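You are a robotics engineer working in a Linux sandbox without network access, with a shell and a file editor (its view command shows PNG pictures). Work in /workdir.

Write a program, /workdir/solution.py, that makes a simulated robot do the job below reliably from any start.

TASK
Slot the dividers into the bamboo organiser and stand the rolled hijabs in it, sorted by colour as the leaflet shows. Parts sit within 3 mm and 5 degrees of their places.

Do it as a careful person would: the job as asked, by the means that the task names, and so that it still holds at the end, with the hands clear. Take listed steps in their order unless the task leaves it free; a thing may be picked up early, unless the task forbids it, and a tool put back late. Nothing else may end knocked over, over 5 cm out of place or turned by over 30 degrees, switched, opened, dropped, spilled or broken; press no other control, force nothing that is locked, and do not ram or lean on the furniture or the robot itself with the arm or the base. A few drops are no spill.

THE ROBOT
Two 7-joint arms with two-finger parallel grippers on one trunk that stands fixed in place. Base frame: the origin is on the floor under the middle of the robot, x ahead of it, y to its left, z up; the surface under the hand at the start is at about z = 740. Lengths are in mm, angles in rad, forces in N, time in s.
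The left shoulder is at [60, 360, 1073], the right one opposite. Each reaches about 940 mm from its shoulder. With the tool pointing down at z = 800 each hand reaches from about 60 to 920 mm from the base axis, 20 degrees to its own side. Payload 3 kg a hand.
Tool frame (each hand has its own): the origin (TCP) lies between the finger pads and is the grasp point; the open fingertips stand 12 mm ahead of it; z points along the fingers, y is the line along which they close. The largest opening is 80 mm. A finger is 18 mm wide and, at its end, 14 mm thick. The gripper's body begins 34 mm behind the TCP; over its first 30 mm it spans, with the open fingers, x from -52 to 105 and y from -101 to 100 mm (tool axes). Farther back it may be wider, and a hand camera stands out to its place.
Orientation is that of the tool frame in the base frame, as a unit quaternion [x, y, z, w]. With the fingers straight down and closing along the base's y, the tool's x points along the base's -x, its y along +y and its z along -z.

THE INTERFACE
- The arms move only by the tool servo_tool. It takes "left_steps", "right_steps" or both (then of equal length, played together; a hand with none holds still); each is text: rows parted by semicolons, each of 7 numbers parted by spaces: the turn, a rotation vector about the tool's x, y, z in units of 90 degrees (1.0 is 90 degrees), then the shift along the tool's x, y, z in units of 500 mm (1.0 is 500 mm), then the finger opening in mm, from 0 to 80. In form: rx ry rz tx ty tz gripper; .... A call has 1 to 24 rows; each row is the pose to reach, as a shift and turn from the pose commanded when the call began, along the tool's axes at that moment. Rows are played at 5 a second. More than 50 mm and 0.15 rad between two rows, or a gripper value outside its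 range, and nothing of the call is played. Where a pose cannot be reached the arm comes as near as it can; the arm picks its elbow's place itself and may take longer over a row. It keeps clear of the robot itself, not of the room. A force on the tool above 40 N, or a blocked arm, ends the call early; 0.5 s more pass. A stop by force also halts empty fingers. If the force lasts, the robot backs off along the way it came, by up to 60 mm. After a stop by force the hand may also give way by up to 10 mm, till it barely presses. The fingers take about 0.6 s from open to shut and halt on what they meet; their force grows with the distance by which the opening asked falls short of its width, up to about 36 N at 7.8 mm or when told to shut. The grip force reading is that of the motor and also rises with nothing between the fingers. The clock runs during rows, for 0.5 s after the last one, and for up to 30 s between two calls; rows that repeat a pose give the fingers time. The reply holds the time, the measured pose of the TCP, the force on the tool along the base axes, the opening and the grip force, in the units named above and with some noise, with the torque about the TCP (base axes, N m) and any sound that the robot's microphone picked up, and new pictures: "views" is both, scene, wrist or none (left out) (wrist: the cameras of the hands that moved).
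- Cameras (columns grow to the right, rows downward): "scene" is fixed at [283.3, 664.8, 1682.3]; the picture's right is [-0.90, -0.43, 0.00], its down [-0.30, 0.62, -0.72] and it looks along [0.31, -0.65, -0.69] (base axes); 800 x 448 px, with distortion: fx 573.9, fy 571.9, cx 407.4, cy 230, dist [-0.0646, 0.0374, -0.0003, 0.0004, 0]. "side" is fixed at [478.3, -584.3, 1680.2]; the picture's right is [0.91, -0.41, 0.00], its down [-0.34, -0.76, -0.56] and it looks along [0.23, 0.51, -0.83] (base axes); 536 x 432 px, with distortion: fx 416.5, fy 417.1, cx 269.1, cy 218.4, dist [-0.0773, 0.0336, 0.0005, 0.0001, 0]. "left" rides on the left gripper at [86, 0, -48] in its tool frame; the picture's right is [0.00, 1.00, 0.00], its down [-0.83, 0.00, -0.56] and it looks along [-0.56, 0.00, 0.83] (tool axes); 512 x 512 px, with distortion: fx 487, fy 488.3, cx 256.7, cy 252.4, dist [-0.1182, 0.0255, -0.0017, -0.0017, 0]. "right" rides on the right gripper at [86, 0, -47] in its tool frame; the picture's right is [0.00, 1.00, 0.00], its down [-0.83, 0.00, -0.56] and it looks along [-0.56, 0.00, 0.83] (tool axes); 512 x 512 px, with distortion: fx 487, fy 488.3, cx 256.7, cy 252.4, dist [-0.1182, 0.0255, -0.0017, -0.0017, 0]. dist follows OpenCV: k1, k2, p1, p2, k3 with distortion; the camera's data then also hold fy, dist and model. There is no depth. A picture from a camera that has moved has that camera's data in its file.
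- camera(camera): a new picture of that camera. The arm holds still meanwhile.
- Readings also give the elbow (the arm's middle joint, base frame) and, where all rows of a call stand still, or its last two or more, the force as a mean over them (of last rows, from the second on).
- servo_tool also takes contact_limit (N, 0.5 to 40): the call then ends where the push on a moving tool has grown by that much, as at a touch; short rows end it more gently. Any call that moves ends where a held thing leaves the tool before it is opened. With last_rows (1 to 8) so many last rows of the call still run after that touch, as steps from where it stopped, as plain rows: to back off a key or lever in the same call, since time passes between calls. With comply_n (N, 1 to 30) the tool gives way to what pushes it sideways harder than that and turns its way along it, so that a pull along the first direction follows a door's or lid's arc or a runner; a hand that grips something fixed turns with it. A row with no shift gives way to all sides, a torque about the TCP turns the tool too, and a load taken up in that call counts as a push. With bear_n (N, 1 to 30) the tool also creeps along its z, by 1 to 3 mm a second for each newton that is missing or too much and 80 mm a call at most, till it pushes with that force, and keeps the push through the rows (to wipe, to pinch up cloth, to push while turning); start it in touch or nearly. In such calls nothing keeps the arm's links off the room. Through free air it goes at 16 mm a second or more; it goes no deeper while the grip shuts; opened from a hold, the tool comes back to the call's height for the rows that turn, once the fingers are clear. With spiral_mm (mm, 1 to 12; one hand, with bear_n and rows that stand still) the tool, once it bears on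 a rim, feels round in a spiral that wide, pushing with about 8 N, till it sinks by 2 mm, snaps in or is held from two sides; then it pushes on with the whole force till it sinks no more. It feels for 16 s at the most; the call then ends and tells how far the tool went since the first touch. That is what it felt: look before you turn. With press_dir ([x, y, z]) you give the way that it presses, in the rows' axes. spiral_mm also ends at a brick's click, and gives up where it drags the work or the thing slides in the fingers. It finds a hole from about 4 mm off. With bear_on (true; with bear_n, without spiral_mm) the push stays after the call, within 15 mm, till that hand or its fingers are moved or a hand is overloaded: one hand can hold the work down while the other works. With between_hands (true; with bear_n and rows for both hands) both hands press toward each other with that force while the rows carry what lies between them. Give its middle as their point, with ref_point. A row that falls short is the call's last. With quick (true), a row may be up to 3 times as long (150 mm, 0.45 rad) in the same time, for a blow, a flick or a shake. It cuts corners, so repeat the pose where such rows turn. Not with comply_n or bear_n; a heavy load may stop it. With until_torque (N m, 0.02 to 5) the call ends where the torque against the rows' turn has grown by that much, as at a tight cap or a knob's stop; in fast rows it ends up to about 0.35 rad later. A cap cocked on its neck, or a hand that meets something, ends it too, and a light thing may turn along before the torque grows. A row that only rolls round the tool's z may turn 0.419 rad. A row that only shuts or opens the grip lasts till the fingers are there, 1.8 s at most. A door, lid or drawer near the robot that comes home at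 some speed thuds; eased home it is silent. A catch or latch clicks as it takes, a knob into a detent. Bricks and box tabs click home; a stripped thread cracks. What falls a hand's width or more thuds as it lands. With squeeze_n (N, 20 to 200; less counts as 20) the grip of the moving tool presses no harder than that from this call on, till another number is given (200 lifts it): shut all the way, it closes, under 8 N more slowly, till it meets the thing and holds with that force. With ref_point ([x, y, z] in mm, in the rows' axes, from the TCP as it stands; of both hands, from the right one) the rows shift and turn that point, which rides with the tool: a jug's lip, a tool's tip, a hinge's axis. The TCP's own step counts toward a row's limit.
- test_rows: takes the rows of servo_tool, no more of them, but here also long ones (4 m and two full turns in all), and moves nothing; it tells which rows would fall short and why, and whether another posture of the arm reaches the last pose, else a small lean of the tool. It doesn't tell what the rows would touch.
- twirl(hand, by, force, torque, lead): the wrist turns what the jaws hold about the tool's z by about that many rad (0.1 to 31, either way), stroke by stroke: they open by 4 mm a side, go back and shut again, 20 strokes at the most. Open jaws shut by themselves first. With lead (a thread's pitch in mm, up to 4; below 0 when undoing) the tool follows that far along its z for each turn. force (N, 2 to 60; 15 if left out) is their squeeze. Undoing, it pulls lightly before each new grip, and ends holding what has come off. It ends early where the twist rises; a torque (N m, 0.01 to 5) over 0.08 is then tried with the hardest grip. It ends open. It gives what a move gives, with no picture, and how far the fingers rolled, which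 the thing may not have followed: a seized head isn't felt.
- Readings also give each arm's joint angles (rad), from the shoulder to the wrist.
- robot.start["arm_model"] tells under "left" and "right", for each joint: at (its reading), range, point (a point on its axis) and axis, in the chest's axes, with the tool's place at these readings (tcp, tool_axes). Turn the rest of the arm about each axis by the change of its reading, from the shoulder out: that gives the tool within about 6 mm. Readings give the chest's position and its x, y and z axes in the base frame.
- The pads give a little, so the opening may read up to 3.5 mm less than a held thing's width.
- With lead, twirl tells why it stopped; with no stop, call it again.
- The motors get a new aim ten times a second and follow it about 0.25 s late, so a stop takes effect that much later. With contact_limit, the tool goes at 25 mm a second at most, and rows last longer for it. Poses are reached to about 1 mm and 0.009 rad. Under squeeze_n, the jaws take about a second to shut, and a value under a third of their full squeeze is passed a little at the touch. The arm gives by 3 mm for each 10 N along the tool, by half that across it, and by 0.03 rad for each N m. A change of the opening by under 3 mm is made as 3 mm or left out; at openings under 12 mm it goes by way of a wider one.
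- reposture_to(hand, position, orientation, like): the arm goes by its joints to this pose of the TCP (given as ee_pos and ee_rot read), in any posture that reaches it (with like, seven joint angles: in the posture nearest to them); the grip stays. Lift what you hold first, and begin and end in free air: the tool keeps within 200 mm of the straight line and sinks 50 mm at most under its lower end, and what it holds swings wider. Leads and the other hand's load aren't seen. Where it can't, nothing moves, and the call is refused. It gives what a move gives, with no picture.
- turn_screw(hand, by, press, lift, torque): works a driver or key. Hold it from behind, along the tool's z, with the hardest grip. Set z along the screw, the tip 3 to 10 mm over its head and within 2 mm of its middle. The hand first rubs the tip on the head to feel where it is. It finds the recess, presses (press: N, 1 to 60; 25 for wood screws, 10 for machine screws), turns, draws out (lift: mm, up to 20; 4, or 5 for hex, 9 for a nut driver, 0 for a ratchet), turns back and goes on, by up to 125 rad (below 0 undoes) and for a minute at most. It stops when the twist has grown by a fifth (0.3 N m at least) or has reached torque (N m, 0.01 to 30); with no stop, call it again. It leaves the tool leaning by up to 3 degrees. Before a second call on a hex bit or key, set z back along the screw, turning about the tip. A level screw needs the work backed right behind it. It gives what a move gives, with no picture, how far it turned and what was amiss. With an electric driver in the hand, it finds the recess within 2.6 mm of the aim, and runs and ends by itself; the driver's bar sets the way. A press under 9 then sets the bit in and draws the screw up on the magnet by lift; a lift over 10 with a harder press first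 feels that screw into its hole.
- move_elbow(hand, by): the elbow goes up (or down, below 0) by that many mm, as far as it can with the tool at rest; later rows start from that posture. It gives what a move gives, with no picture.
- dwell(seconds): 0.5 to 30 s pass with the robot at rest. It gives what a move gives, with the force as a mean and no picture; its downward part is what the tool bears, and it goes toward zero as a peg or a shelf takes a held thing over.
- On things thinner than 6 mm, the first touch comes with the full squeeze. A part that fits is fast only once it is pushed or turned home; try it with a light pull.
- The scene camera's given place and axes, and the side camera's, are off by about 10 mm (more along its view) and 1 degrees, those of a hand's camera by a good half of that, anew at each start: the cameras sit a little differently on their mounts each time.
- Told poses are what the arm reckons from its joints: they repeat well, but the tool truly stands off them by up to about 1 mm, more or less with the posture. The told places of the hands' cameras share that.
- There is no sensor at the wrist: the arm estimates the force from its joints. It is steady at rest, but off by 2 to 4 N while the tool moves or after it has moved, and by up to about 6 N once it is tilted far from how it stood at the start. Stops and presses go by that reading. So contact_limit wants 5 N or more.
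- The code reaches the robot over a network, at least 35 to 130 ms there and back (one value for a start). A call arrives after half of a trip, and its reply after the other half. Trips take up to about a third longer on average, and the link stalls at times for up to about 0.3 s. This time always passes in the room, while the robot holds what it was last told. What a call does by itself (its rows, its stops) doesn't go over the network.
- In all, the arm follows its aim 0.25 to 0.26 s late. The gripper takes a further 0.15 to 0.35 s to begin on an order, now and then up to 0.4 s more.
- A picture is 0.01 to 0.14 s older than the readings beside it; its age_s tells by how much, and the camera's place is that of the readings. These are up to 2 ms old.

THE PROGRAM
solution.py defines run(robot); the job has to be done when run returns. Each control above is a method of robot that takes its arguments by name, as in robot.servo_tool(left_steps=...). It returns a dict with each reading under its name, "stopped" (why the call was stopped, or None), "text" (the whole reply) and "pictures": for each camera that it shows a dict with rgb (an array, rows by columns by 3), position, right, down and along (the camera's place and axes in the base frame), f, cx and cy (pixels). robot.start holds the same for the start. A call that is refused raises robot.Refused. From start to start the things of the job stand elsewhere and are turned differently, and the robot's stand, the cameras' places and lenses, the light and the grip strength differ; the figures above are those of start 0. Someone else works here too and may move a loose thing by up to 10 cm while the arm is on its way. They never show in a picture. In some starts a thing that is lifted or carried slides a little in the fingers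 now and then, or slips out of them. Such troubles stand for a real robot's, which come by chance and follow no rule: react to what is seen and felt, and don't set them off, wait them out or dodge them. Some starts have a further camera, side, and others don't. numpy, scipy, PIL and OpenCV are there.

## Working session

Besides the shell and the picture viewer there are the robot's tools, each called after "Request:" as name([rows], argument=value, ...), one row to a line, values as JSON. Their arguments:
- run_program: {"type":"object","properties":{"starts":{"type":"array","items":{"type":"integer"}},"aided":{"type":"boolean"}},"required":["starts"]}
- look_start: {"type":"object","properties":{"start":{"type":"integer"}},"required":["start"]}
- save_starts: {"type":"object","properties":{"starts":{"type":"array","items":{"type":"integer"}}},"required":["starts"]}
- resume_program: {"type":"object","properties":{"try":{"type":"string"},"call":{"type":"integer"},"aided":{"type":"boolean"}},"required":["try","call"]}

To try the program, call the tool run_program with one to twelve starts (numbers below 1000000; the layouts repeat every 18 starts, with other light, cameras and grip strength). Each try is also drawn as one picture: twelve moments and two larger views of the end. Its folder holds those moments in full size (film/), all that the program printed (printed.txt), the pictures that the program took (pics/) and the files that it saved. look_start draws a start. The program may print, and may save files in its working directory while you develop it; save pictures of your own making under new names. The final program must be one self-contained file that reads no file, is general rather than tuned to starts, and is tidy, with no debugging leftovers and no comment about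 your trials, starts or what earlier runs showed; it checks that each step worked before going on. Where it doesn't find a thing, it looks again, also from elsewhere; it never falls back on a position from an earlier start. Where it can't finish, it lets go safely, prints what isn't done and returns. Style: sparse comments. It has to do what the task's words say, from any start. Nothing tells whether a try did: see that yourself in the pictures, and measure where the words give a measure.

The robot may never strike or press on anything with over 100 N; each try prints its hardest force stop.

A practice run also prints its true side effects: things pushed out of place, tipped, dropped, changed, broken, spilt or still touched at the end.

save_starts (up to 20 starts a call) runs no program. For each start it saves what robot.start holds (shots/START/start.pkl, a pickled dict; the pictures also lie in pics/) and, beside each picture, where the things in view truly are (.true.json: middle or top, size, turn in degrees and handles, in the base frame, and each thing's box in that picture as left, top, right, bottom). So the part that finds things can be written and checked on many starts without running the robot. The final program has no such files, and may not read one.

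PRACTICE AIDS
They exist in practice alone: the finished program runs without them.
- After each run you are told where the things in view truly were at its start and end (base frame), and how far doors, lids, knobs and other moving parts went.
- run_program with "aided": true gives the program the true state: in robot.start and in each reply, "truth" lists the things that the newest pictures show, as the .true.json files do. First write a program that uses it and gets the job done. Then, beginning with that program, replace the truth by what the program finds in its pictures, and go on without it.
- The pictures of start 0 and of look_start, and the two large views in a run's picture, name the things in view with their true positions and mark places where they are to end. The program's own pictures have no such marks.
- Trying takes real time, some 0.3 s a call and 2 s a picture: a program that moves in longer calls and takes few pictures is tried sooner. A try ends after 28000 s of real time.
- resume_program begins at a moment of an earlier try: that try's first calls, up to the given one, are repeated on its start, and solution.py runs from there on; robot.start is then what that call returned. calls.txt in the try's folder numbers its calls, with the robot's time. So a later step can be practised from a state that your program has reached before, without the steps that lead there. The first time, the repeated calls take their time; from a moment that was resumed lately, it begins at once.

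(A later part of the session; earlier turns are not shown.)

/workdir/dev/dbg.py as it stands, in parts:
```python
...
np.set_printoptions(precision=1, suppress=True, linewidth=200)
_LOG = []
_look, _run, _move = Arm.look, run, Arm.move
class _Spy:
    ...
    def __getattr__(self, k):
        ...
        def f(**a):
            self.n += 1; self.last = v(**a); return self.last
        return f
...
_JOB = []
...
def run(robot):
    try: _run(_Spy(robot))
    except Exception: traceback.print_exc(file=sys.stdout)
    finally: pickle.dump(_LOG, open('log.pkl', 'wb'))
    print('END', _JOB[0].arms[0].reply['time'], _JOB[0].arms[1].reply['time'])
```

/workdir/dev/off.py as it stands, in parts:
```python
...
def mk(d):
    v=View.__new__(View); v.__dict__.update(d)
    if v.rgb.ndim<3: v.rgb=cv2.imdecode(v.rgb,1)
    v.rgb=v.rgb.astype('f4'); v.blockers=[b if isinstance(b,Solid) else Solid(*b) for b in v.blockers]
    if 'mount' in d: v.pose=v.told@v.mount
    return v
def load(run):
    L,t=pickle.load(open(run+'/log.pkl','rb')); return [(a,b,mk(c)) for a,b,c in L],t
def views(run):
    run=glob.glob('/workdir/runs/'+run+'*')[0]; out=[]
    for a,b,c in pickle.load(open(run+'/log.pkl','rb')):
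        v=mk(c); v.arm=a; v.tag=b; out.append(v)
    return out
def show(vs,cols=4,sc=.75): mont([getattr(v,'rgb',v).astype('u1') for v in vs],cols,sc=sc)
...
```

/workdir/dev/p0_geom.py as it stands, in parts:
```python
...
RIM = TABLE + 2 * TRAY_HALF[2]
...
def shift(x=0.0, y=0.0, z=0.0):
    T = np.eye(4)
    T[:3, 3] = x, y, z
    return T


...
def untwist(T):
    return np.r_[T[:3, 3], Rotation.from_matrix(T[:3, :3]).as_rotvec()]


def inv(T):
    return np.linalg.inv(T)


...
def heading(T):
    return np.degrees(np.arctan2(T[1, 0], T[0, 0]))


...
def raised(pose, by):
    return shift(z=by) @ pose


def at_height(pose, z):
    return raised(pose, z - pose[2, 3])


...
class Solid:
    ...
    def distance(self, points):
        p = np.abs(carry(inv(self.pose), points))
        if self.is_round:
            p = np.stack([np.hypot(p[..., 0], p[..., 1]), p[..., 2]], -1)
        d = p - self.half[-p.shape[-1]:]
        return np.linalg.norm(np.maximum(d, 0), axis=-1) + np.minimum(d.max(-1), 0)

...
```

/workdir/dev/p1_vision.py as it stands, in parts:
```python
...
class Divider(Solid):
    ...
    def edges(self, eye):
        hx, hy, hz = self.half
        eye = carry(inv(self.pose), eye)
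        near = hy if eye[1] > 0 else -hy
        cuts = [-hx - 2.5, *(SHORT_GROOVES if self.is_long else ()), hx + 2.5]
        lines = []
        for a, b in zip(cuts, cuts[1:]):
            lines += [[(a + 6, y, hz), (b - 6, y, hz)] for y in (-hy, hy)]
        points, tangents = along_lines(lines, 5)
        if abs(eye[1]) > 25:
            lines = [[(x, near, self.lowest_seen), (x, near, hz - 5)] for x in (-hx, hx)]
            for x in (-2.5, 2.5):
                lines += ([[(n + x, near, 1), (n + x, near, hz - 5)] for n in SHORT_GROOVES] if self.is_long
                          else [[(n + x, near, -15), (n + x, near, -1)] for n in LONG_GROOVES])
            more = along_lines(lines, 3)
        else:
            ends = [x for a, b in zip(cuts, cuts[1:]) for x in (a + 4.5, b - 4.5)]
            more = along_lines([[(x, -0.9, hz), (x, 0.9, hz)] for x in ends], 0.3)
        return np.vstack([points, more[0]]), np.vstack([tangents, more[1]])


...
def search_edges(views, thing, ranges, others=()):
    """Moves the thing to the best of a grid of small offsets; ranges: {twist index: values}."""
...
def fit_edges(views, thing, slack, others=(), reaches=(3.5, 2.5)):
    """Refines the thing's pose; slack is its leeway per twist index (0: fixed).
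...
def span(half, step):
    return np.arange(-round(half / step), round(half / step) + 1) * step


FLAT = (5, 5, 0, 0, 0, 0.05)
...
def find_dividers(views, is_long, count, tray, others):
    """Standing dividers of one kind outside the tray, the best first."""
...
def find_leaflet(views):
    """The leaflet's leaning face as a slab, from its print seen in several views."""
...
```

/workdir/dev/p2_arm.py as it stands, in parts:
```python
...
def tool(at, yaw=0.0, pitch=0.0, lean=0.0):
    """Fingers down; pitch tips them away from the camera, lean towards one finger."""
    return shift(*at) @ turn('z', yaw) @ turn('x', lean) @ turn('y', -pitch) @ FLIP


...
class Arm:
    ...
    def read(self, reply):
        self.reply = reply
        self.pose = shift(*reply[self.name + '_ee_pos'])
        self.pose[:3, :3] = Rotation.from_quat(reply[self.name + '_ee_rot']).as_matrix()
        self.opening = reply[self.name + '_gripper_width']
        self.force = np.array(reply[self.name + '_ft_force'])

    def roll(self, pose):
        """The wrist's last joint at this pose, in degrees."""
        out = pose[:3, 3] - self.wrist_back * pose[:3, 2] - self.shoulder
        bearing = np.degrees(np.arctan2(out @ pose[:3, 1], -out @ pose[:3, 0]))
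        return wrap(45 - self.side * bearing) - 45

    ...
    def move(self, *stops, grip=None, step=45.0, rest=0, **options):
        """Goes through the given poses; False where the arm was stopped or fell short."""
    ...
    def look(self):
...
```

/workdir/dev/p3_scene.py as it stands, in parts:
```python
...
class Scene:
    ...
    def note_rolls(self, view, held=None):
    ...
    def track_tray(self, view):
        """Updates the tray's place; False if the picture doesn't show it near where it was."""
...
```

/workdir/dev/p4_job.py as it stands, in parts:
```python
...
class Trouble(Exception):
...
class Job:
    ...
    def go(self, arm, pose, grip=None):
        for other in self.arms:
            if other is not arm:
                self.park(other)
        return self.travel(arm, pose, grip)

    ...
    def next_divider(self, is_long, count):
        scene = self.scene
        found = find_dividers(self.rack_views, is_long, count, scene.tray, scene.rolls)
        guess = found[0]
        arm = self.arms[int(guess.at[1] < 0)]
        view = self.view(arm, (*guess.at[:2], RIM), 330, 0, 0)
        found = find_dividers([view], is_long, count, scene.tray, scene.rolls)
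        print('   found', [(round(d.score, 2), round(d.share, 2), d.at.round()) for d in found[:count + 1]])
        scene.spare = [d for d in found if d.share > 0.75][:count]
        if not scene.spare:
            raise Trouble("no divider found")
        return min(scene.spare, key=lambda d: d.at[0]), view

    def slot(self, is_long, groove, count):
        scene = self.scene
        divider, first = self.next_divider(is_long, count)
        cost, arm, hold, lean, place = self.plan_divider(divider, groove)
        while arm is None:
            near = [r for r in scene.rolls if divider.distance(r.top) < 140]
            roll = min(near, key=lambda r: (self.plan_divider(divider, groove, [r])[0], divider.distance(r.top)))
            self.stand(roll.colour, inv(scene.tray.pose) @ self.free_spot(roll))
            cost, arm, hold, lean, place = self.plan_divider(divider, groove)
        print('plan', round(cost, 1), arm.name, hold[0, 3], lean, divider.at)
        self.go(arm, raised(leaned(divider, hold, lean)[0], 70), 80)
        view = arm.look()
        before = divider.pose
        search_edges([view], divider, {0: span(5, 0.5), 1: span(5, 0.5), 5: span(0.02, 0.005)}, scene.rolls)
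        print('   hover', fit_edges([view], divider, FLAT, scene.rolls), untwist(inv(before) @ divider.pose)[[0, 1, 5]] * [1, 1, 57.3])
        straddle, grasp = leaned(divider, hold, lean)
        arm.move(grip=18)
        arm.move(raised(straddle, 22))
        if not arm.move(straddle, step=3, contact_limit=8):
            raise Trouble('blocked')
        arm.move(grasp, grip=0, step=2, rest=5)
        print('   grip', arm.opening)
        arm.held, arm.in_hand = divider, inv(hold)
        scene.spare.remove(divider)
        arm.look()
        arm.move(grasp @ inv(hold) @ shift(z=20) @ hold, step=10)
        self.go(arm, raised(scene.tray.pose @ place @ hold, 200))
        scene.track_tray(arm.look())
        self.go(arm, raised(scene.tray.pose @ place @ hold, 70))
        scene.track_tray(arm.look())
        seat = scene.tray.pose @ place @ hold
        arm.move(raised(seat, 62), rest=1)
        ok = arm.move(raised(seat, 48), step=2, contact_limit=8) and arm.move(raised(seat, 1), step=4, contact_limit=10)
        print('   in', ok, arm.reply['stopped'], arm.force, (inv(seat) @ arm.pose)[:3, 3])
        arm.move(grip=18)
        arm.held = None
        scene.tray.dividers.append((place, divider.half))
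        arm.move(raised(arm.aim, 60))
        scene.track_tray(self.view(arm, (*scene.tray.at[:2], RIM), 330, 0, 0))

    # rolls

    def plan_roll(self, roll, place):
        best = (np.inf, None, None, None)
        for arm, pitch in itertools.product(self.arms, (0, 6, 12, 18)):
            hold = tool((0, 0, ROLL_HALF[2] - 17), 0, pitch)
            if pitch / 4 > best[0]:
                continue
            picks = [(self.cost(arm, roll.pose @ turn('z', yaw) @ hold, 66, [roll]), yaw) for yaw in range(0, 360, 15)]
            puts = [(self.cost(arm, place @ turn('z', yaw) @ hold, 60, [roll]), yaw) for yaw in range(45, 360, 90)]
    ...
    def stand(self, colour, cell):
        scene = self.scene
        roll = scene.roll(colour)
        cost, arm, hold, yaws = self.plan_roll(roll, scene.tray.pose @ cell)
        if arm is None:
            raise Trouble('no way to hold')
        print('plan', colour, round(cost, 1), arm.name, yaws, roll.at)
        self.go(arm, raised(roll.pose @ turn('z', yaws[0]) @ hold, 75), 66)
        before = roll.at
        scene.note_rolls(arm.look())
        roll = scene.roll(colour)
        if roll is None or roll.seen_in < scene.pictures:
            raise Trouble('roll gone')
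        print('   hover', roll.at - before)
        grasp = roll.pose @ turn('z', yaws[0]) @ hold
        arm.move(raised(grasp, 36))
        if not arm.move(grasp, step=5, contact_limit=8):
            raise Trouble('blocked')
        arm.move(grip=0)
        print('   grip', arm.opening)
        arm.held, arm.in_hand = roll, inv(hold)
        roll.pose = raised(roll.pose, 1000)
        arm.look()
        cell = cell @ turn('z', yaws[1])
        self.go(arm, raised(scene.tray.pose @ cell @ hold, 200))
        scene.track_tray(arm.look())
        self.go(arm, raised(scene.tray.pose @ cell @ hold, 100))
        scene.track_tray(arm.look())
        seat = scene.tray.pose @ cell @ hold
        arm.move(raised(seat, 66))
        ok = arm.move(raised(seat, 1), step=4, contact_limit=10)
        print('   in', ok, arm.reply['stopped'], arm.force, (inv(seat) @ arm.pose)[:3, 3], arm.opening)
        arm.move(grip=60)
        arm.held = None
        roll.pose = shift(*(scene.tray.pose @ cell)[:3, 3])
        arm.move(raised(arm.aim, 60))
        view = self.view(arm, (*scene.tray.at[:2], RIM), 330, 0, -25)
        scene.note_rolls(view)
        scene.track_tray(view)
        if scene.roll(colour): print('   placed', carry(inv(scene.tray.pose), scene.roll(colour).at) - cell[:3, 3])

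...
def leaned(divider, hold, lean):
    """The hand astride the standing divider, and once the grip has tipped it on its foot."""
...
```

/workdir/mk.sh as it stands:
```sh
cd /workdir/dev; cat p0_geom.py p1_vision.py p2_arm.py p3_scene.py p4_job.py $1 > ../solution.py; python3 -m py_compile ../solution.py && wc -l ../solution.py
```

View /workdir/pics/a.png

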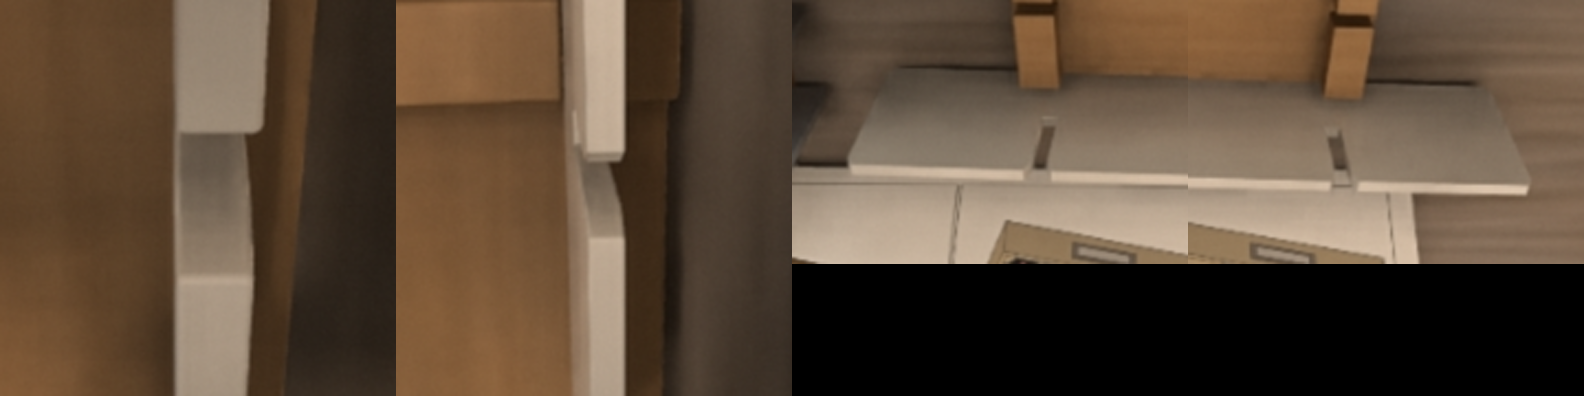

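```bash
cd /workdir; python3 - <<'E'
s=open('dev/p1_vision.py').read()
s=s.replace("""            ends = [x for a, b in zip(cuts, cuts[1:]) for x in (a + 4.5, b - 4.5)]
""","""            ends = [-hx, hx] + [n + x for n in cuts[1:-1] for x in (-4.7, 4.7)]
""")
open('dev/p1_vision.py','w').write(s)
s=open('dev/p4_job.py').read()
a=s.index("        print('plan', round(cost, 1), arm.name, hold[0, 3]"); b=s.index("    # rolls")
s=s[:a]+'''        print('plan', round(cost, 1), arm.name, hold[0, 3], lean, divider.at)
        scene.track_tray(self.view(arm, (*scene.tray.at[:2], RIM), 330, 0, -15))
        face = self.view(arm, divider.at, 280, 0, 5)
        search_edges([face], divider, {0: span(6, 0.5), 1: span(6, 0.5), 5: span(0.02, 0.005)}, scene.rolls)
        print('   face', fit_edges([face], divider, FLAT, scene.rolls))
        self.go(arm, raised(leaned(divider, hold, lean)[0], 70), 80)
        view = arm.look()
        before = divider.pose
        search_edges([view], divider, {1: span(5, 0.5), 5: span(0.02, 0.005)}, scene.rolls)
        print('   hover', fit_edges([view], divider, (0, 5, 0, 0, 0, 0.05), scene.rolls), untwist(inv(before) @ divider.pose)[[0, 1, 5]] * [1, 1, 57.3])
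        straddle, grasp = leaned(divider, hold, lean)
        arm.move(grip=18)
        arm.move(raised(straddle, 22))
        if not arm.move(straddle, step=3, contact_limit=8):
            raise Trouble('blocked')
        arm.move(grasp, grip=0, step=2, rest=5)
        print('   grip', arm.opening)
        arm.held, arm.in_hand = divider, inv(hold)
        scene.spare.remove(divider)
        arm.look()
        arm.move(grasp @ inv(hold) @ shift(z=20) @ hold, step=10)
        if arm.opening > 1: arm.move(at_height(arm.aim, 905))
        if arm.opening > 1: arm.move(at_height(scene.tray.pose @ place @ hold, 905), rest=1)
        if arm.opening < 1:
            return self.dropped(arm)
        before = scene.tray.pose
        scene.track_tray(arm.look())
        scene.tray.pose = before
        seat = scene.tray.pose @ place @ hold
        arm.move(raised(seat, 63), rest=1)
        if arm.opening < 1:
            return self.dropped(arm)
        ok = arm.move(raised(seat, 48), step=2, contact_limit=8) and arm.move(raised(seat, 1), step=4, contact_limit=10)
        print('   in', ok, arm.force, (inv(seat) @ arm.pose)[:3, 3])
        if not ok:
            raise Trouble('not in')
        arm.move(grip=18)
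        arm.held = None
        scene.tray.dividers.append((place, divider.half))
        arm.move(raised(arm.aim, 60))
        scene.track_tray(self.view(arm, (*scene.tray.at[:2], RIM), 330, 0, 0))

    def dropped(self, arm):
        at = arm.pose[:3, 3].copy()
        arm.held = None
        for yaw in (0, -60, 60):
            self.view(arm, (*at[:2], 770), 380, yaw, -10)
        raise Trouble('dropped at %s' % at)

'''+s[b:]
s=s.replace("""        self.go(arm, raised(scene.tray.pose @ cell @ hold, 200))
        scene.track_tray(arm.look())
        self.go(arm, raised(scene.tray.pose @ cell @ hold, 100))
        scene.track_tray(arm.look())
        seat = scene.tray.pose @ cell @ hold
        arm.move(raised(seat, 66))
        ok = arm.move(raised(seat, 1), step=4, contact_limit=10)
        print('   in', ok, arm.reply['stopped'], arm.force, (inv(seat) @ arm.pose)[:3, 3], arm.opening)
""","""        arm.move(at_height(arm.aim, 925))
        if arm.opening > 30: arm.move(at_height(scene.tray.pose @ cell @ hold, 925), rest=1)
        if arm.opening < 30:
            return self.dropped(arm)
        scene.track_tray(arm.look())
        seat = scene.tray.pose @ cell @ hold
        arm.move(raised(seat, 66))
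        ok = arm.move(raised(seat, 1), step=4, contact_limit=10)
        print('   in', ok, arm.force, (inv(seat) @ arm.pose)[:3, 3], arm.opening)
        if arm.opening < 30:
            return self.dropped(arm)
""")
s=s.replace("""        roll = scene.roll(colour)
        if roll is None or roll.seen_in < scene.pictures:
            raise Trouble('roll gone')
""","""        roll = scene.roll(colour)
        if roll is None or roll.seen_in < scene.pictures or np.linalg.norm(roll.at - before) > 8:
            print('   MOVED')
            scene.note_rolls(self.view(arm, before + (0, 0, 46), 370, 0, -25))
            if scene.roll(colour) is None:
                raise Trouble('roll gone')
            return self.stand(colour, cell)
""")
s=s.replace("""        view = self.view(arm, (*guess.at[:2], RIM), 330, 0, 0)
""","""        view = self.view(arm, (*guess.at[:2], RIM), 330, 0, 5)
""").replace("""        found = find_dividers([view], is_long, count, scene.tray, scene.rolls)
""","""        found = find_dividers([view, self.view(self.arms[int(guess.at[1] > 0)], (*guess.at[:2], RIM), 330, 0, 0)] if abs(guess.at[1]) < 30 else [view], is_long, count, scene.tray, scene.rolls)
""")
open('dev/p4_job.py','w').write(s)
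s=open('dev/dbg.py').read()
s=s.replace("self.n += 1; self.last = v(**a); return self.last","""self.n += 1; self.last = r = v(**a)
            for arm in (_JOB[0].arms if hasattr(_JOB[0], 'arms') else ()):
                if arm.held is not None and arm.name + '_ee_pos' in r:
                    _CALLS.append((self.n, r['time'], arm.name, type(arm.held).__name__, arm.in_hand, r[arm.name + '_ee_pos'], r[arm.name + '_ee_rot'], r[arm.name + '_gripper_width'], r['stopped'], r.get('truth'), [l for l in r['text'].split('\\n') if 'sound' in l or 'hear' in l]))
            return r""")
s=s.replace("_LOG = []","_LOG = []; _CALLS = []")
s=s.replace("""    try: _run(_Spy(robot))
""","""    out = sys.stdout; sys.stdout = open('dbg.txt', 'w')
    try: _run(_Spy(robot))
""").replace("""    print('END',""","""    pickle.dump(_CALLS, open('calls.pkl', 'wb'))
    sys.stdout.close(); sys.stdout = out
    print(''.join([l for l in open('dbg.txt') if 'Not done' in l or 'Error' in l or 'NOTE' in l][-4:])[:400], end='')
    print('END',""")
open('dev/dbg.py','w').write(s)
E
sh mk.sh dbg.py
```

```text
1091 ../solution.py
```

Request:
run_program(starts=[1,4,5,6,12,13,15,0], aided=true)

```text
start 1: the program ran to its end; ended at 87 s after 55 calls; force stops 0; side effects: none; picture: runs/009_start1/film.png
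truly, at the start (base frame, mm): bamboo organiser middle [595.0, -25.0, 772.0], turned -92.0 degrees; long divider middle [773.0, 88.0, 775.0], turned -92.0 degrees; long divider middle [808.0, 87.0, 775.0], turned -92.0 degrees; short divider middle [742.0, -160.0, 775.0], turned -90.0 degrees; short divider middle [777.0, -160.0, 775.0], turned -90.0 degrees; short divider middle [812.0, -160.0, 775.0], turned -90.0 degrees; rolled hijab middle [592.0, -209.0, 786.0], turned 0.0 degrees; rolled hijab middle [432.0, 81.0, 786.0], turned 95.0 degrees; rolled hijab middle [604.0, -285.0, 786.0], turned -144.0 degrees; rolled hijab middle [571.0, 267.0, 786.0], turned 145.0 degrees; rolled hijab middle [699.0, 242.0, 786.0], turned 113.0 degrees; rolled hijab middle [487.0, -327.0, 786.0], turned 57.0 degrees; rolled hijab middle [724.0, 326.0, 786.0], turned 170.0 degrees; rolled hijab middle [695.0, -306.0, 786.0], turned 103.0 degrees; rolled hijab middle [416.0, -181.0, 786.0], turned -144.0 degrees; rolled hijab middle [432.0, 201.0, 786.0], turned 157.0 degrees
truly, at the end (base frame, mm): bamboo organiser middle [595.0, -25.0, 772.0], turned -92.0 degrees; long divider middle [773.0, 93.0, 775.0], turned -92.0 degrees; long divider middle [808.0, 87.0, 775.0], turned -92.0 degrees; short divider middle [742.0, -160.0, 775.0], turned -90.0 degrees; short divider middle [777.0, -160.0, 775.0], turned -90.0 degrees; short divider middle [812.0, -160.0, 775.0], turned -90.0 degrees; rolled hijab middle [592.0, -209.0, 786.0], turned 0.0 degrees; rolled hijab middle [432.0, 81.0, 786.0], turned 95.0 degrees; rolled hijab middle [604.0, -285.0, 786.0], turned -144.0 degrees; rolled hijab middle [571.0, 267.0, 786.0], turned 145.0 degrees; rolled hijab middle [699.0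, 242.0, 786.0], turned 113.0 degrees; rolled hijab middle [487.0, -327.0, 786.0], turned 57.0 degrees; rolled hijab middle [724.0, 326.0, 786.0], turned 170.0 degrees; rolled hijab middle [695.0, -306.0, 786.0], turned 103.0 degrees; rolled hijab middle [416.0, -181.0, 786.0], turned -144.0 degrees; rolled hijab middle [432.0, 201.0, 786.0], turned 157.0 degrees
Not done: dropped at [772.8 103.6 823.3]
END 87.1 56.6

start 4: the program ran to its end; ended at 288 s after 185 calls; force stops 0; side effects: none; picture: runs/009_start4/film.png
truly, at the start (base frame, mm): bamboo organiser middle [580.0, 33.0, 772.0], turned -90.0 degrees; long divider middle [768.0, 140.0, 775.0], turned -96.0 degrees; long divider middle [803.0, 136.0, 775.0], turned -96.0 degrees; short divider middle [745.0, -128.0, 775.0], turned -92.0 degrees; short divider middle [780.0, -130.0, 775.0], turned -92.0 degrees; short divider middle [815.0, -131.0, 775.0], turned -92.0 degrees; rolled hijab middle [588.0, -156.0, 786.0], turned 18.0 degrees; rolled hijab middle [510.0, 227.0, 786.0], turned -94.0 degrees; rolled hijab middle [548.0, -240.0, 786.0], turned -169.0 degrees; rolled hijab middle [601.0, 338.0, 786.0], turned 171.0 degrees; rolled hijab middle [687.0, 220.0, 786.0], turned 44.0 degrees; rolled hijab middle [627.0, -252.0, 786.0], turned 11.0 degrees; rolled hijab middle [690.0, 310.0, 786.0], turned -125.0 degrees; rolled hijab middle [697.0, -356.0, 786.0], turned -140.0 degrees; rolled hijab middle [392.0, -121.0, 786.0], turned 93.0 degrees; rolled hijab middle [435.0, 249.0, 786.0], turned 147.0 degrees
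truly, at the end (base frame, mm): bamboo organiser middle [580.0, 33.0, 772.0], turned -90.0 degrees; long divider middle [612.0, 33.0, 774.0], turned -90.0 degrees; long divider middle [549.0, 33.0, 774.0], turned -90.0 degrees; short divider middle [580.0, 97.0, 774.0], turned 180.0 degrees; short divider middle [580.0, 33.0, 774.0], turned 180.0 degrees; short divider middle [580.0, -31.0, 774.0], turned 180.0 degrees; rolled hijab middle [644.0, 128.0, 791.0], turned 18.0 degrees; rolled hijab middle [511.0, 309.0, 786.0], turned -96.0 degrees; rolled hijab middle [548.0, -240.0, 786.0], turned -169.0 degrees; rolled hijab middle [601.0, 338.0, 786.0], turned 171.0 degrees; rolled hijab middle [687.0, 220.0, 786.0], turned 44.0 degrees; rolled hijab middle [627.0, -252.0, 786.0], turned 11.0 degrees; rolled hijab middle [690.0, 310.0, 786.0], turned -125.0 degrees; rolled hijab middle [697.0, -356.0, 786.0], turned -140.0 degrees; rolled hijab middle [392.0, -121.0, 786.0], turned 93.0 degrees; rolled hijab middle [435.0, 249.0, 786.0], turned 147.0 degrees
Not done: dropped at [509.5 225.6 925.3]
END 287.6 269.4

start 5: the program ran to its end; ended at 329 s after 217 calls; force stops 0; side effects: none; picture: runs/009_start5/film.png
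truly, at the start (base frame, mm): bamboo organiser middle [650.0, 26.0, 772.0], turned -90.0 degrees; long divider middle [809.0, 149.0, 775.0], turned -86.0 degrees; long divider middle [844.0, 151.0, 775.0], turned -86.0 degrees; short divider middle [792.0, -110.0, 775.0], turned -90.0 degrees; short divider middle [827.0, -110.0, 775.0], turned -90.0 degrees; short divider middle [862.0, -110.0, 775.0], turned -90.0 degrees; rolled hijab middle [657.0, -160.0, 786.0], turned 19.0 degrees; rolled hijab middle [459.0, 93.0, 786.0], turned -112.0 degrees; rolled hijab middle [650.0, -238.0, 786.0], turned -156.0 degrees; rolled hijab middle [659.0, 318.0, 786.0], turned 174.0 degrees; rolled hijab middle [740.0, 218.0, 786.0], turned 46.0 degrees; rolled hijab middle [528.0, -299.0, 786.0], turned -6.0 degrees; rolled hijab middle [786.0, 323.0, 786.0], turned -99.0 degrees; rolled hijab middle [802.0, -260.0, 786.0], turned -147.0 degrees; rolled hijab middle [485.0, -83.0, 786.0], turned 46.0 degrees; rolled hijab middle [413.0, 172.0, 786.0], turned -97.0 degrees
truly, at the end (base frame, mm): bamboo organiser middle [649.0, 26.0, 772.0], turned -90.0 degrees; long divider middle [682.0, 27.0, 774.0], turned -89.0 degrees; long divider middle [619.0, 27.0, 774.0], turned -89.0 degrees; short divider middle [650.0, 91.0, 774.0], turned -180.0 degrees; short divider middle [651.0, 26.0, 774.0], turned -179.0 degrees; short divider middle [652.0, -37.0, 774.0], turned -180.0 degrees; rolled hijab middle [713.0, 122.0, 791.0], turned 34.0 degrees; rolled hijab middle [713.0, 58.0, 791.0], turned -97.0 degrees; rolled hijab middle [643.0, -229.0, 786.0], turned -150.0 degrees; rolled hijab middle [659.0, 318.0, 786.0], turned 174.0 degrees; rolled hijab middle [740.0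, 218.0, 786.0], turned 46.0 degrees; rolled hijab middle [528.0, -299.0, 786.0], turned -6.0 degrees; rolled hijab middle [786.0, 323.0, 786.0], turned -99.0 degrees; rolled hijab middle [802.0, -260.0, 786.0], turned -147.0 degrees; rolled hijab middle [485.0, -83.0, 786.0], turned 46.0 degrees; rolled hijab middle [413.0, 172.0, 786.0], turned -97.0 degrees
Not done: dropped at [713.3  -5.4 925.2]
END 308.8 329.2

start 6: the program ran to its end; ended at 271 s after 179 calls; force stops 0; side effects: none; picture: runs/009_start6/film.png
truly, at the start (base frame, mm): bamboo organiser middle [586.0, -20.0, 772.0], turned -90.0 degrees; long divider middle [780.0, 81.0, 775.0], turned -89.0 degrees; long divider middle [815.0, 82.0, 775.0], turned -89.0 degrees; short divider middle [748.0, -163.0, 775.0], turned -90.0 degrees; short divider middle [783.0, -163.0, 775.0], turned -90.0 degrees; short divider middle [818.0, -163.0, 775.0], turned -90.0 degrees; rolled hijab middle [579.0, -205.0, 786.0], turned -122.0 degrees; rolled hijab middle [405.0, 95.0, 786.0], turned -63.0 degrees; rolled hijab middle [612.0, -337.0, 786.0], turned -132.0 degrees; rolled hijab middle [503.0, 191.0, 786.0], turned -7.0 degrees; rolled hijab middle [701.0, 189.0, 786.0], turned 38.0 degrees; rolled hijab middle [484.0, -262.0, 786.0], turned -5.0 degrees; rolled hijab middle [651.0, 289.0, 786.0], turned -122.0 degrees; rolled hijab middle [719.0, -319.0, 786.0], turned -134.0 degrees; rolled hijab middle [387.0, -200.0, 786.0], turned -117.0 degrees; rolled hijab middle [393.0, 215.0, 786.0], turned 80.0 degrees
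truly, at the end (base frame, mm): bamboo organiser middle [587.0, -20.0, 772.0], turned -90.0 degrees; long divider middle [619.0, -20.0, 774.0], turned -90.0 degrees; long divider middle [555.0, -20.0, 774.0], turned -90.0 degrees; short divider middle [587.0, 43.0, 774.0], turned -180.0 degrees; short divider middle [587.0, -20.0, 774.0], turned -180.0 degrees; short divider middle [819.0, -163.0, 775.0], turned -89.0 degrees; rolled hijab middle [579.0, -205.0, 786.0], turned -122.0 degrees; rolled hijab middle [405.0, 95.0, 786.0], turned -63.0 degrees; rolled hijab middle [612.0, -337.0, 786.0], turned -132.0 degrees; rolled hijab middle [503.0, 191.0, 786.0], turned -7.0 degrees; rolled hijab middle [701.0, 189.0, 786.0], turned 38.0 degrees; rolled hijab middle [484.0, -262.0, 786.0], turned -5.0 degrees; rolled hijab middle [651.0, 289.0, 786.0], turned -122.0 degrees; rolled hijab middle [421.0, -49.0, 786.0], turned -134.0 degrees; rolled hijab middle [387.0, -200.0, 786.0], turned -117.0 degrees; rolled hijab middle [393.0, 215.0, 786.0], turned 80.0 degrees
ValueError: min() iterable argument is empty
END 130.9 271.0

start 12: the program ran to its end; ended at 140 s after 88 calls; force stops 0; side effects: none; picture: runs/009_start12/film.png
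truly, at the start (base frame, mm): bamboo organiser middle [581.0, -16.0, 772.0], turned -88.0 degrees; long divider middle [746.0, 176.0, 775.0], turned -94.0 degrees; long divider middle [781.0, 173.0, 775.0], turned -94.0 degrees; short divider middle [742.0, -160.0, 775.0], turned -90.0 degrees; short divider middle [777.0, -160.0, 775.0], turned -90.0 degrees; short divider middle [812.0, -160.0, 775.0], turned -90.0 degrees; rolled hijab middle [607.0, -210.0, 786.0], turned 19.0 degrees; rolled hijab middle [379.0, 210.0, 786.0], turned 142.0 degrees; rolled hijab middle [580.0, -337.0, 786.0], turned -174.0 degrees; rolled hijab middle [498.0, 192.0, 786.0], turned -29.0 degrees; rolled hijab middle [680.0, 246.0, 786.0], turned 88.0 degrees; rolled hijab middle [400.0, -151.0, 786.0], turned -121.0 degrees; rolled hijab middle [674.0, 348.0, 786.0], turned -25.0 degrees; rolled hijab middle [765.0, -316.0, 786.0], turned 82.0 degrees; rolled hijab middle [506.0, -212.0, 786.0], turned -23.0 degrees; rolled hijab middle [432.0, 297.0, 786.0], turned 91.0 degrees
truly, at the end (base frame, mm): bamboo organiser middle [581.0, -16.0, 772.0], turned -88.0 degrees; long divider middle [614.0, -15.0, 774.0], turned -88.0 degrees; long divider middle [549.0, -17.0, 774.0], turned -88.0 degrees; short divider middle [742.0, -160.0, 775.0], turned -90.0 degrees; short divider middle [777.0, -160.0, 775.0], turned -90.0 degrees; short divider middle [812.0, -160.0, 775.0], turned -90.0 degrees; rolled hijab middle [607.0, -210.0, 786.0], turned 19.0 degrees; rolled hijab middle [379.0, 210.0, 786.0], turned 142.0 degrees; rolled hijab middle [580.0, -337.0, 786.0], turned -174.0 degrees; rolled hijab middle [498.0, 192.0, 786.0], turned -29.0 degrees; rolled hijab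 middle [680.0, 246.0, 786.0], turned 88.0 degrees; rolled hijab middle [400.0, -151.0, 786.0], turned -121.0 degrees; rolled hijab middle [765.0, -316.0, 786.0], turned 82.0 degrees; rolled hijab middle [506.0, -212.0, 786.0], turned -23.0 degrees; rolled hijab middle [688.0, -249.0, 786.0], turned 89.0 degrees; rolled hijab middle [603.0, 210.0, 786.0], turned -29.0 degrees
Not done: no divider found
END 135.8 139.3

start 13: the program ran to its end; ended at 236 s after 151 calls; force stops 0; side effects: short divider2 is still touched; picture: runs/009_start13/film.png
truly, at the start (base frame, mm): bamboo organiser middle [586.0, -20.0, 772.0], turned -90.0 degrees; long divider middle [767.0, 121.0, 775.0], turned -89.0 degrees; long divider middle [802.0, 121.0, 775.0], turned -89.0 degrees; short divider middle [742.0, -160.0, 775.0], turned -90.0 degrees; short divider middle [777.0, -160.0, 775.0], turned -90.0 degrees; short divider middle [812.0, -160.0, 775.0], turned -90.0 degrees; rolled hijab middle [588.0, -227.0, 786.0], turned -169.0 degrees; rolled hijab middle [530.0, 187.0, 786.0], turned -85.0 degrees; rolled hijab middle [599.0, -334.0, 786.0], turned 132.0 degrees; rolled hijab middle [554.0, 324.0, 786.0], turned 95.0 degrees; rolled hijab middle [689.0, 197.0, 786.0], turned 38.0 degrees; rolled hijab middle [497.0, -361.0, 786.0], turned 111.0 degrees; rolled hijab middle [704.0, 278.0, 786.0], turned -66.0 degrees; rolled hijab middle [695.0, -331.0, 786.0], turned -6.0 degrees; rolled hijab middle [503.0, -256.0, 786.0], turned -66.0 degrees; rolled hijab middle [446.0, 200.0, 786.0], turned -120.0 degrees
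truly, at the end (base frame, mm): bamboo organiser middle [585.0, -20.0, 772.0], turned -90.0 degrees; long divider middle [617.0, -20.0, 774.0], turned -90.0 degrees; long divider middle [553.0, -20.0, 774.0], turned -90.0 degrees; short divider middle [585.0, 45.0, 774.0], turned -180.0 degrees; short divider middle [585.0, -20.0, 774.0], turned 180.0 degrees; short divider middle [582.0, -83.0, 826.0], turned 180.0 degrees; rolled hijab middle [588.0, -227.0, 786.0], turned -169.0 degrees; rolled hijab middle [530.0, 187.0, 786.0], turned -85.0 degrees; rolled hijab middle [599.0, -334.0, 786.0], turned 132.0 degrees; rolled hijab middle [554.0, 324.0, 786.0], turned 95.0 degrees; rolled hijab middle [689.0, 197.0, 786.0], turned 38.0 degrees; rolled hijab middle [497.0, -361.0, 786.0], turned 111.0 degrees; rolled hijab middle [704.0, 278.0, 786.0], turned -66.0 degrees; rolled hijab middle [695.0, -331.0, 786.0], turned -6.0 degrees; rolled hijab middle [503.0, -256.0, 786.0], turned -66.0 degrees; rolled hijab middle [446.0, 200.0, 786.0], turned -120.0 degrees
Not done: not in
END 134.7 235.6

start 15: the program ran to its end; ended at 420 s after 280 calls; force stops 0; side effects: none; picture: runs/009_start15/film.png
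truly, at the start (base frame, mm): bamboo organiser middle [571.0, -74.0, 772.0], turned -91.0 degrees; long divider middle [767.0, 78.0, 775.0], turned -98.0 degrees; long divider middle [802.0, 74.0, 775.0], turned -98.0 degrees; short divider middle [742.0, -210.0, 775.0], turned -90.0 degrees; short divider middle [777.0, -210.0, 775.0], turned -90.0 degrees; short divider middle [812.0, -210.0, 775.0], turned -90.0 degrees; rolled hijab middle [569.0, -279.0, 786.0], turned 37.0 degrees; rolled hijab middle [390.0, 157.0, 786.0], turned -122.0 degrees; rolled hijab middle [557.0, -391.0, 786.0], turned 53.0 degrees; rolled hijab middle [621.0, 198.0, 786.0], turned 177.0 degrees; rolled hijab middle [675.0, 120.0, 786.0], turned 30.0 degrees; rolled hijab middle [348.0, -263.0, 786.0], turned -170.0 degrees; rolled hijab middle [708.0, 220.0, 786.0], turned -88.0 degrees; rolled hijab middle [721.0, -395.0, 786.0], turned 78.0 degrees; rolled hijab middle [337.0, -143.0, 786.0], turned 7.0 degrees; rolled hijab middle [627.0, 290.0, 786.0], turned -150.0 degrees
truly, at the end (base frame, mm): bamboo organiser middle [571.0, -74.0, 772.0], turned -91.0 degrees; long divider middle [604.0, -74.0, 774.0], turned -91.0 degrees; long divider middle [540.0, -73.0, 774.0], turned -91.0 degrees; short divider middle [573.0, -10.0, 774.0], turned 179.0 degrees; short divider middle [572.0, -74.0, 774.0], turned 179.0 degrees; short divider middle [570.0, -138.0, 774.0], turned 179.0 degrees; rolled hijab middle [637.0, 20.0, 791.0], turned 52.0 degrees; rolled hijab middle [634.0, -43.0, 791.0], turned -123.0 degrees; rolled hijab middle [635.0, -107.0, 791.0], turned 82.0 degrees; rolled hijab middle [634.0, -171.0, 791.0], turned 176.0 degrees; rolled hijab middle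 [572.0, 23.0, 791.0], turned 44.0 degrees; rolled hijab middle [573.0, -42.0, 791.0], turned -125.0 degrees; rolled hijab middle [571.0, -106.0, 791.0], turned -134.0 degrees; rolled hijab middle [571.0, -170.0, 791.0], turned 138.0 degrees; rolled hijab middle [337.0, -143.0, 786.0], turned 7.0 degrees; rolled hijab middle [627.0, 290.0, 786.0], turned -150.0 degrees
AttributeError: 'NoneType' object has no attribute 'pose'
END 398.7 420.1

start 0: the program ran to its end; ended at 87 s after 55 calls; force stops 0; side effects: none; picture: runs/009_start0/film.png
truly, at the start (base frame, mm): bamboo organiser middle [634.0, -79.0, 772.0], turned -91.0 degrees; long divider middle [820.0, 53.0, 775.0], turned -92.0 degrees; long divider middle [855.0, 52.0, 775.0], turned -92.0 degrees; short divider middle [792.0, -210.0, 775.0], turned -90.0 degrees; short divider middle [827.0, -210.0, 775.0], turned -90.0 degrees; short divider middle [862.0, -210.0, 775.0], turned -90.0 degrees; rolled hijab middle [657.0, -260.0, 786.0], turned 19.0 degrees; rolled hijab middle [458.0, 57.0, 786.0], turned 10.0 degrees; rolled hijab middle [675.0, -368.0, 786.0], turned -126.0 degrees; rolled hijab middle [627.0, 207.0, 786.0], turned 104.0 degrees; rolled hijab middle [754.0, 117.0, 786.0], turned 41.0 degrees; rolled hijab middle [586.0, -396.0, 786.0], turned 102.0 degrees; rolled hijab middle [731.0, 254.0, 786.0], turned -111.0 degrees; rolled hijab middle [863.0, -383.0, 786.0], turned -164.0 degrees; rolled hijab middle [434.0, -269.0, 786.0], turned -30.0 degrees; rolled hijab middle [730.0, -256.0, 786.0], turned 89.0 degrees
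truly, at the end (base frame, mm): bamboo organiser middle [634.0, -79.0, 772.0], turned -91.0 degrees; long divider middle [814.0, 55.0, 775.0], turned -93.0 degrees; long divider middle [850.0, 53.0, 775.0], turned -93.0 degrees; short divider middle [792.0, -210.0, 775.0], turned -90.0 degrees; short divider middle [827.0, -210.0, 775.0], turned -90.0 degrees; short divider middle [862.0, -210.0, 775.0], turned -90.0 degrees; rolled hijab middle [657.0, -260.0, 786.0], turned 19.0 degrees; rolled hijab middle [675.0, -368.0, 786.0], turned -126.0 degrees; rolled hijab middle [627.0, 207.0, 786.0], turned 104.0 degrees; rolled hijab middle [754.0, 117.0, 786.0], turned 41.0 degrees; rolled hijab middle [586.0, -396.0, 786.0], turned 102.0 degrees; rolled hijab middle [731.0, 254.0, 786.0], turned -111.0 degrees; rolled hijab middle [863.0, -383.0, 786.0], turned -164.0 degrees; rolled hijab middle [434.0, -269.0, 786.0], turned -30.0 degrees; rolled hijab middle [469.0, 227.0, 786.0], turned 32.0 degrees; rolled hijab middle [730.0, -256.0, 786.0], turned 89.0 degrees
Not done: dropped at [809.   69.2 821.5]
END 87.4 57.4
```

```bash
cd /workdir; cat > dev/t8.py <<'E'
exec(open('dev/off.py').read())
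for run in sorted(glob.glob('runs/'+sys.argv[1]+'*')):
  C=pickle.load(open(run+'/calls.pkl','rb')); print(run[5:],len(C)); last=None; carry_n=0; prev_n=-9
  for n,tm,arm,kind,ih,pos,rot,op,stopped,truth,snd in C:
    if n-prev_n>3: last=None; carry_n+=1; t0=tm
    prev_n=n
    T=shift(*pos); T[:3,:3]=Rotation.from_quat(rot).as_matrix(); exp=T@ih
    c=[t for t in truth if ('divider' in t['name'])==(kind=='Divider') and 'organ' not in t['name']]
    t=min(c,key=lambda t:np.linalg.norm(exp[:3,3]-t['centre']))
    e=(np.array(t['centre'])-exp[:3,3])@T[:3,:3]
    if (last is None and np.abs(e).max()>4) or (last is not None and np.abs(e-last).max()>2.2) or snd or stopped:
        print('  #%d'%carry_n,n,'t%.1f'%(tm-t0),arm[0],kind[0],'z%d'%pos[2],'err',e.round(),'tilt',t['tilt'],t['foot_top_z'],'open',op,(stopped or '')[8:60],snd)
    last=e
E
python3 dev/t8.py 009 | cut -c1-200; grep -n "MOVED" -B3 runs/009*/dbg.txt | grep "hover\|plan" | cut -c1-120
```

```text
009_start0 1
  #1 49 t0.0 l D z821 err [ 2. -2. 19.] tilt 6 [746.0, 804.0] open 0.0 in row 3 (left hand): the held thing left the tool;  []
009_start1 1
  #1 49 t0.0 l D z823 err [ 4. -1. 16.] tilt 3 [744.0, 814.0] open 0.0  []
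009_start12 14
009_start13 33
  #2 80 t11.1 l D z804 err [1. 1. 2.] tilt 0 [745.0, 803.0] open 18.5  []
  #3 105 t12.0 r D z804 err [ 1. -0.  2.] tilt 0 [745.0, 803.0] open 18.2  []
  #4 129 t11.9 r D z804 err [-0. -1.  2.] tilt 0 [745.0, 803.0] open 18.2  []
  #5 151 t8.3 r D z855 err [ 3. -0.  2.] tilt 4 [790.0, 862.0] open 3.1 in row 8 (right hand): the force on the tool changed []
009_start15 75
009_start4 41
  #4 129 t11.9 r D z803 err [ 0. -0.  2.] tilt 0 [745.0, 803.0] open 18.3  []
  #6 168 t8.6 r R z822 err [ 1. -1.  2.] tilt 0 [745.0, 837.0] open 60.3  []
  #7 179 t0.0 l R z925 err [ 69. -36. 110.] tilt 0 [740.0, 832.0] open 0.0  []
009_start5 52
  #2 74 t0.9 l D z904 err [ 1. -0.  6.] tilt 4 [836.0, 906.0] open 3.4  []
  #5 141 t0.0 r R z925 err [ 58.  56. 110.] tilt 0 [740.0, 832.0] open 47.3  []
  #5 142 t2.2 r R z924 err [-43.  73. 110.] tilt 0 [740.0, 832.0] open 47.3  []
  #5 144 t3.2 r R z881 err [-44.  74.  66.] tilt 0 [740.0, 832.0] open 47.3  []
  #5 145 t7.2 r R z815 err [-44.  74.   1.] tilt 0 [740.0, 832.0] open 47.3  []
  #6 168 t11.7 r D z804 err [ 0. -1.  2.] tilt 0 [745.0, 803.0] open 18.5  []
  #7 184 t8.2 l R z822 err [-1.  2.  2.] tilt 0 [745.0, 837.0] open 59.8  []
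  #9 210 t0.0 r R z924 err [  3.   9. 109.] tilt 0 [740.0, 832.0] open 37.2 in row 3 (right hand): the held thing left the tool; []
  #9 211 t2.1 r R z925 err [-46.  44. 105.] tilt 0 [745.0, 837.0] open 0.0  []
009_start6 43
  #6 156 t0.0 r R z925 err [ 32. 100. 111.] tilt 0 [740.0, 832.0] open 47.3  []
  #6 157 t1.7 r R z925 err [ 88.  22. 110.] tilt 0 [740.0, 832.0] open 47.3  []
  #6 159 t2.7 r R z881 err [88. 22. 67.] tilt 0 [740.0, 832.0] open 47.3  []
  #6 160 t6.7 r R z815 err [89. 22.  1.] tilt 0 [740.0, 832.0] open 47.3  []
  #7 171 t0.0 r R z925 err [ 90.  -2. 111.] tilt 0 [740.0, 832.0] open 47.1  []
  #7 172 t2.5 r R z925 err [-86. -15. 111.] tilt 0 [740.0, 832.0] open 47.1  []
  #7 174 t3.5 r R z881 err [-86. -15.  67.] tilt 0 [740.0, 832.0] open 47.1  []
  #7 175 t7.5 r R z816 err [-86. -15.   2.] tilt 0 [740.0, 832.0] open 47.1  []
```

```bash
cd /workdir; cat > dev/t9.py <<'E'
exec(open('dev/off.py').read())
for run in sorted(glob.glob('runs/009*')):
    V=views(run[5:]+'/'[:0]) if False else [mk(c) for a,b,c in pickle.load(open(run+'/log.pkl','rb'))]
    far=max(t['centre'][0] for t in V[13].truth+V[5].truth if 'divider' in t['name'])
    out=''
    for vs in (V[5:7]+V[13:15]+[V[0],V[8]], V[:19], V[5:7],V[13:15]):
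        lf=find_leaflet(vs)
        if lf is None: out+=' | none'; continue
        f=lf.pose@shift(-50); out+=' | %.0f %.1f %.1f g%.0f'%(f[0,3],heading(f),np.degrees(np.arccos(f[2,2])),lf.distance(np.array([far+90,-160,866])))
    print(run[9:],far,out)
V=views('009_start12'); W=views('009_start15')
show([V[13],V[-2],V[-1],W[15]],4,.75)
E
python3 dev/t9.py; tail -5 runs/009_start12/dbg.txt | cut -c1-250; grep survey runs/009_start15/dbg.txt
```

```text
start0 862.0  | 888 0.2 31.7 g12 | 891 -0.7 29.9 g9 | 895 0.1 29.7 g13 | 893 -0.0 29.9 g12
start1 812.0  | 846 -0.2 30.2 g14 | 846 -0.1 29.7 g13 | 849 0.7 29.7 g18 | 843 0.6 30.6 g15
start12 812.0  | 844 0.1 30.7 g15 | 845 0.2 30.0 g14 | 851 1.3 29.1 g19 | 839 1.6 31.1 g15
start13 812.0  | 843 0.0 29.0 g10 | 834 -0.1 32.0 g9 | 845 1.2 29.6 g15 | 844 -0.8 29.7 g10
start15 812.0  | 840 -0.2 29.8 g8 | 841 0.1 28.9 g8 | 843 1.2 29.8 g14 | 840 -0.2 29.9 g8
start4 815.0  | 843 0.9 29.8 g11 | 841 0.5 30.7 g11 | 840 -0.3 30.5 g7 | 844 0.5 29.9 g11
start5 862.0  | 895 -1.1 30.0 g11 | 893 -1.3 30.7 g10 | 892 -1.4 30.6 g9 | 898 -1.9 29.4 g10
start6 818.0  | 856 -0.7 24.6 g4 | 850 -0.4 28.4 g8 | 853 1.0 29.8 g17 | 836 1.0 30.4 g4
   tray 0.94 508 [ 0.3 -0.6  0. ]
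  #30 look left call 85 view
  #31 look right call 88 view
   found [(np.float32(0.39), np.float64(0.52), array([806.,  23., 775.])), (np.float32(0.31), np.float64(0.64), array([808., -92., 775.])), (np.float32(0.23), np.float64(0.44), array([820., -73., 775.])), (np.float32(0.24), np.float64(0.39), array([7
Not done: no divider found
   survey 0.0 0.47673714 ['yellow', 'black', 'purple', 'red', 'green', 'tan', 'teal', 'brown', 'pink', 'blue', 'orange']
```

View /workdir/pics/a.png

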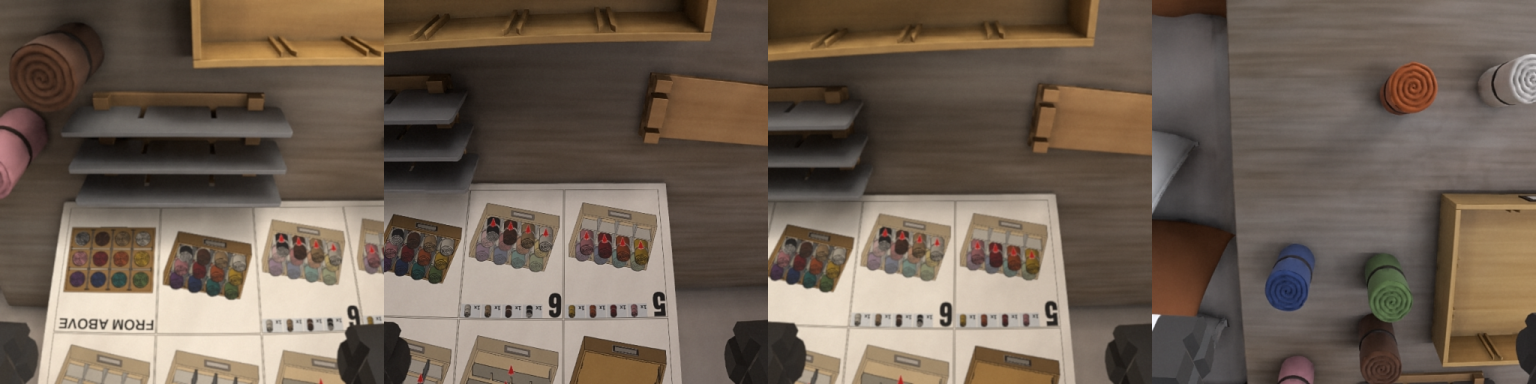

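```bash
cd /workdir; cat > dev/t9.py <<'E'
exec(open('dev/off.py').read())
V=[v for v in views('008_start2') if v.held and v.held[0]=='Roll' and v.opening>40 and v.tool[2,3]<950]
print(len(V))
show([V[k] for k in (0,1,-8,-7,-6,-5,-2,-1)],4,.7)
print(cv2.createLineSegmentDetector)
E
python3 dev/t9.py
```

```text
22
<built-in function createLineSegmentDetector>
```

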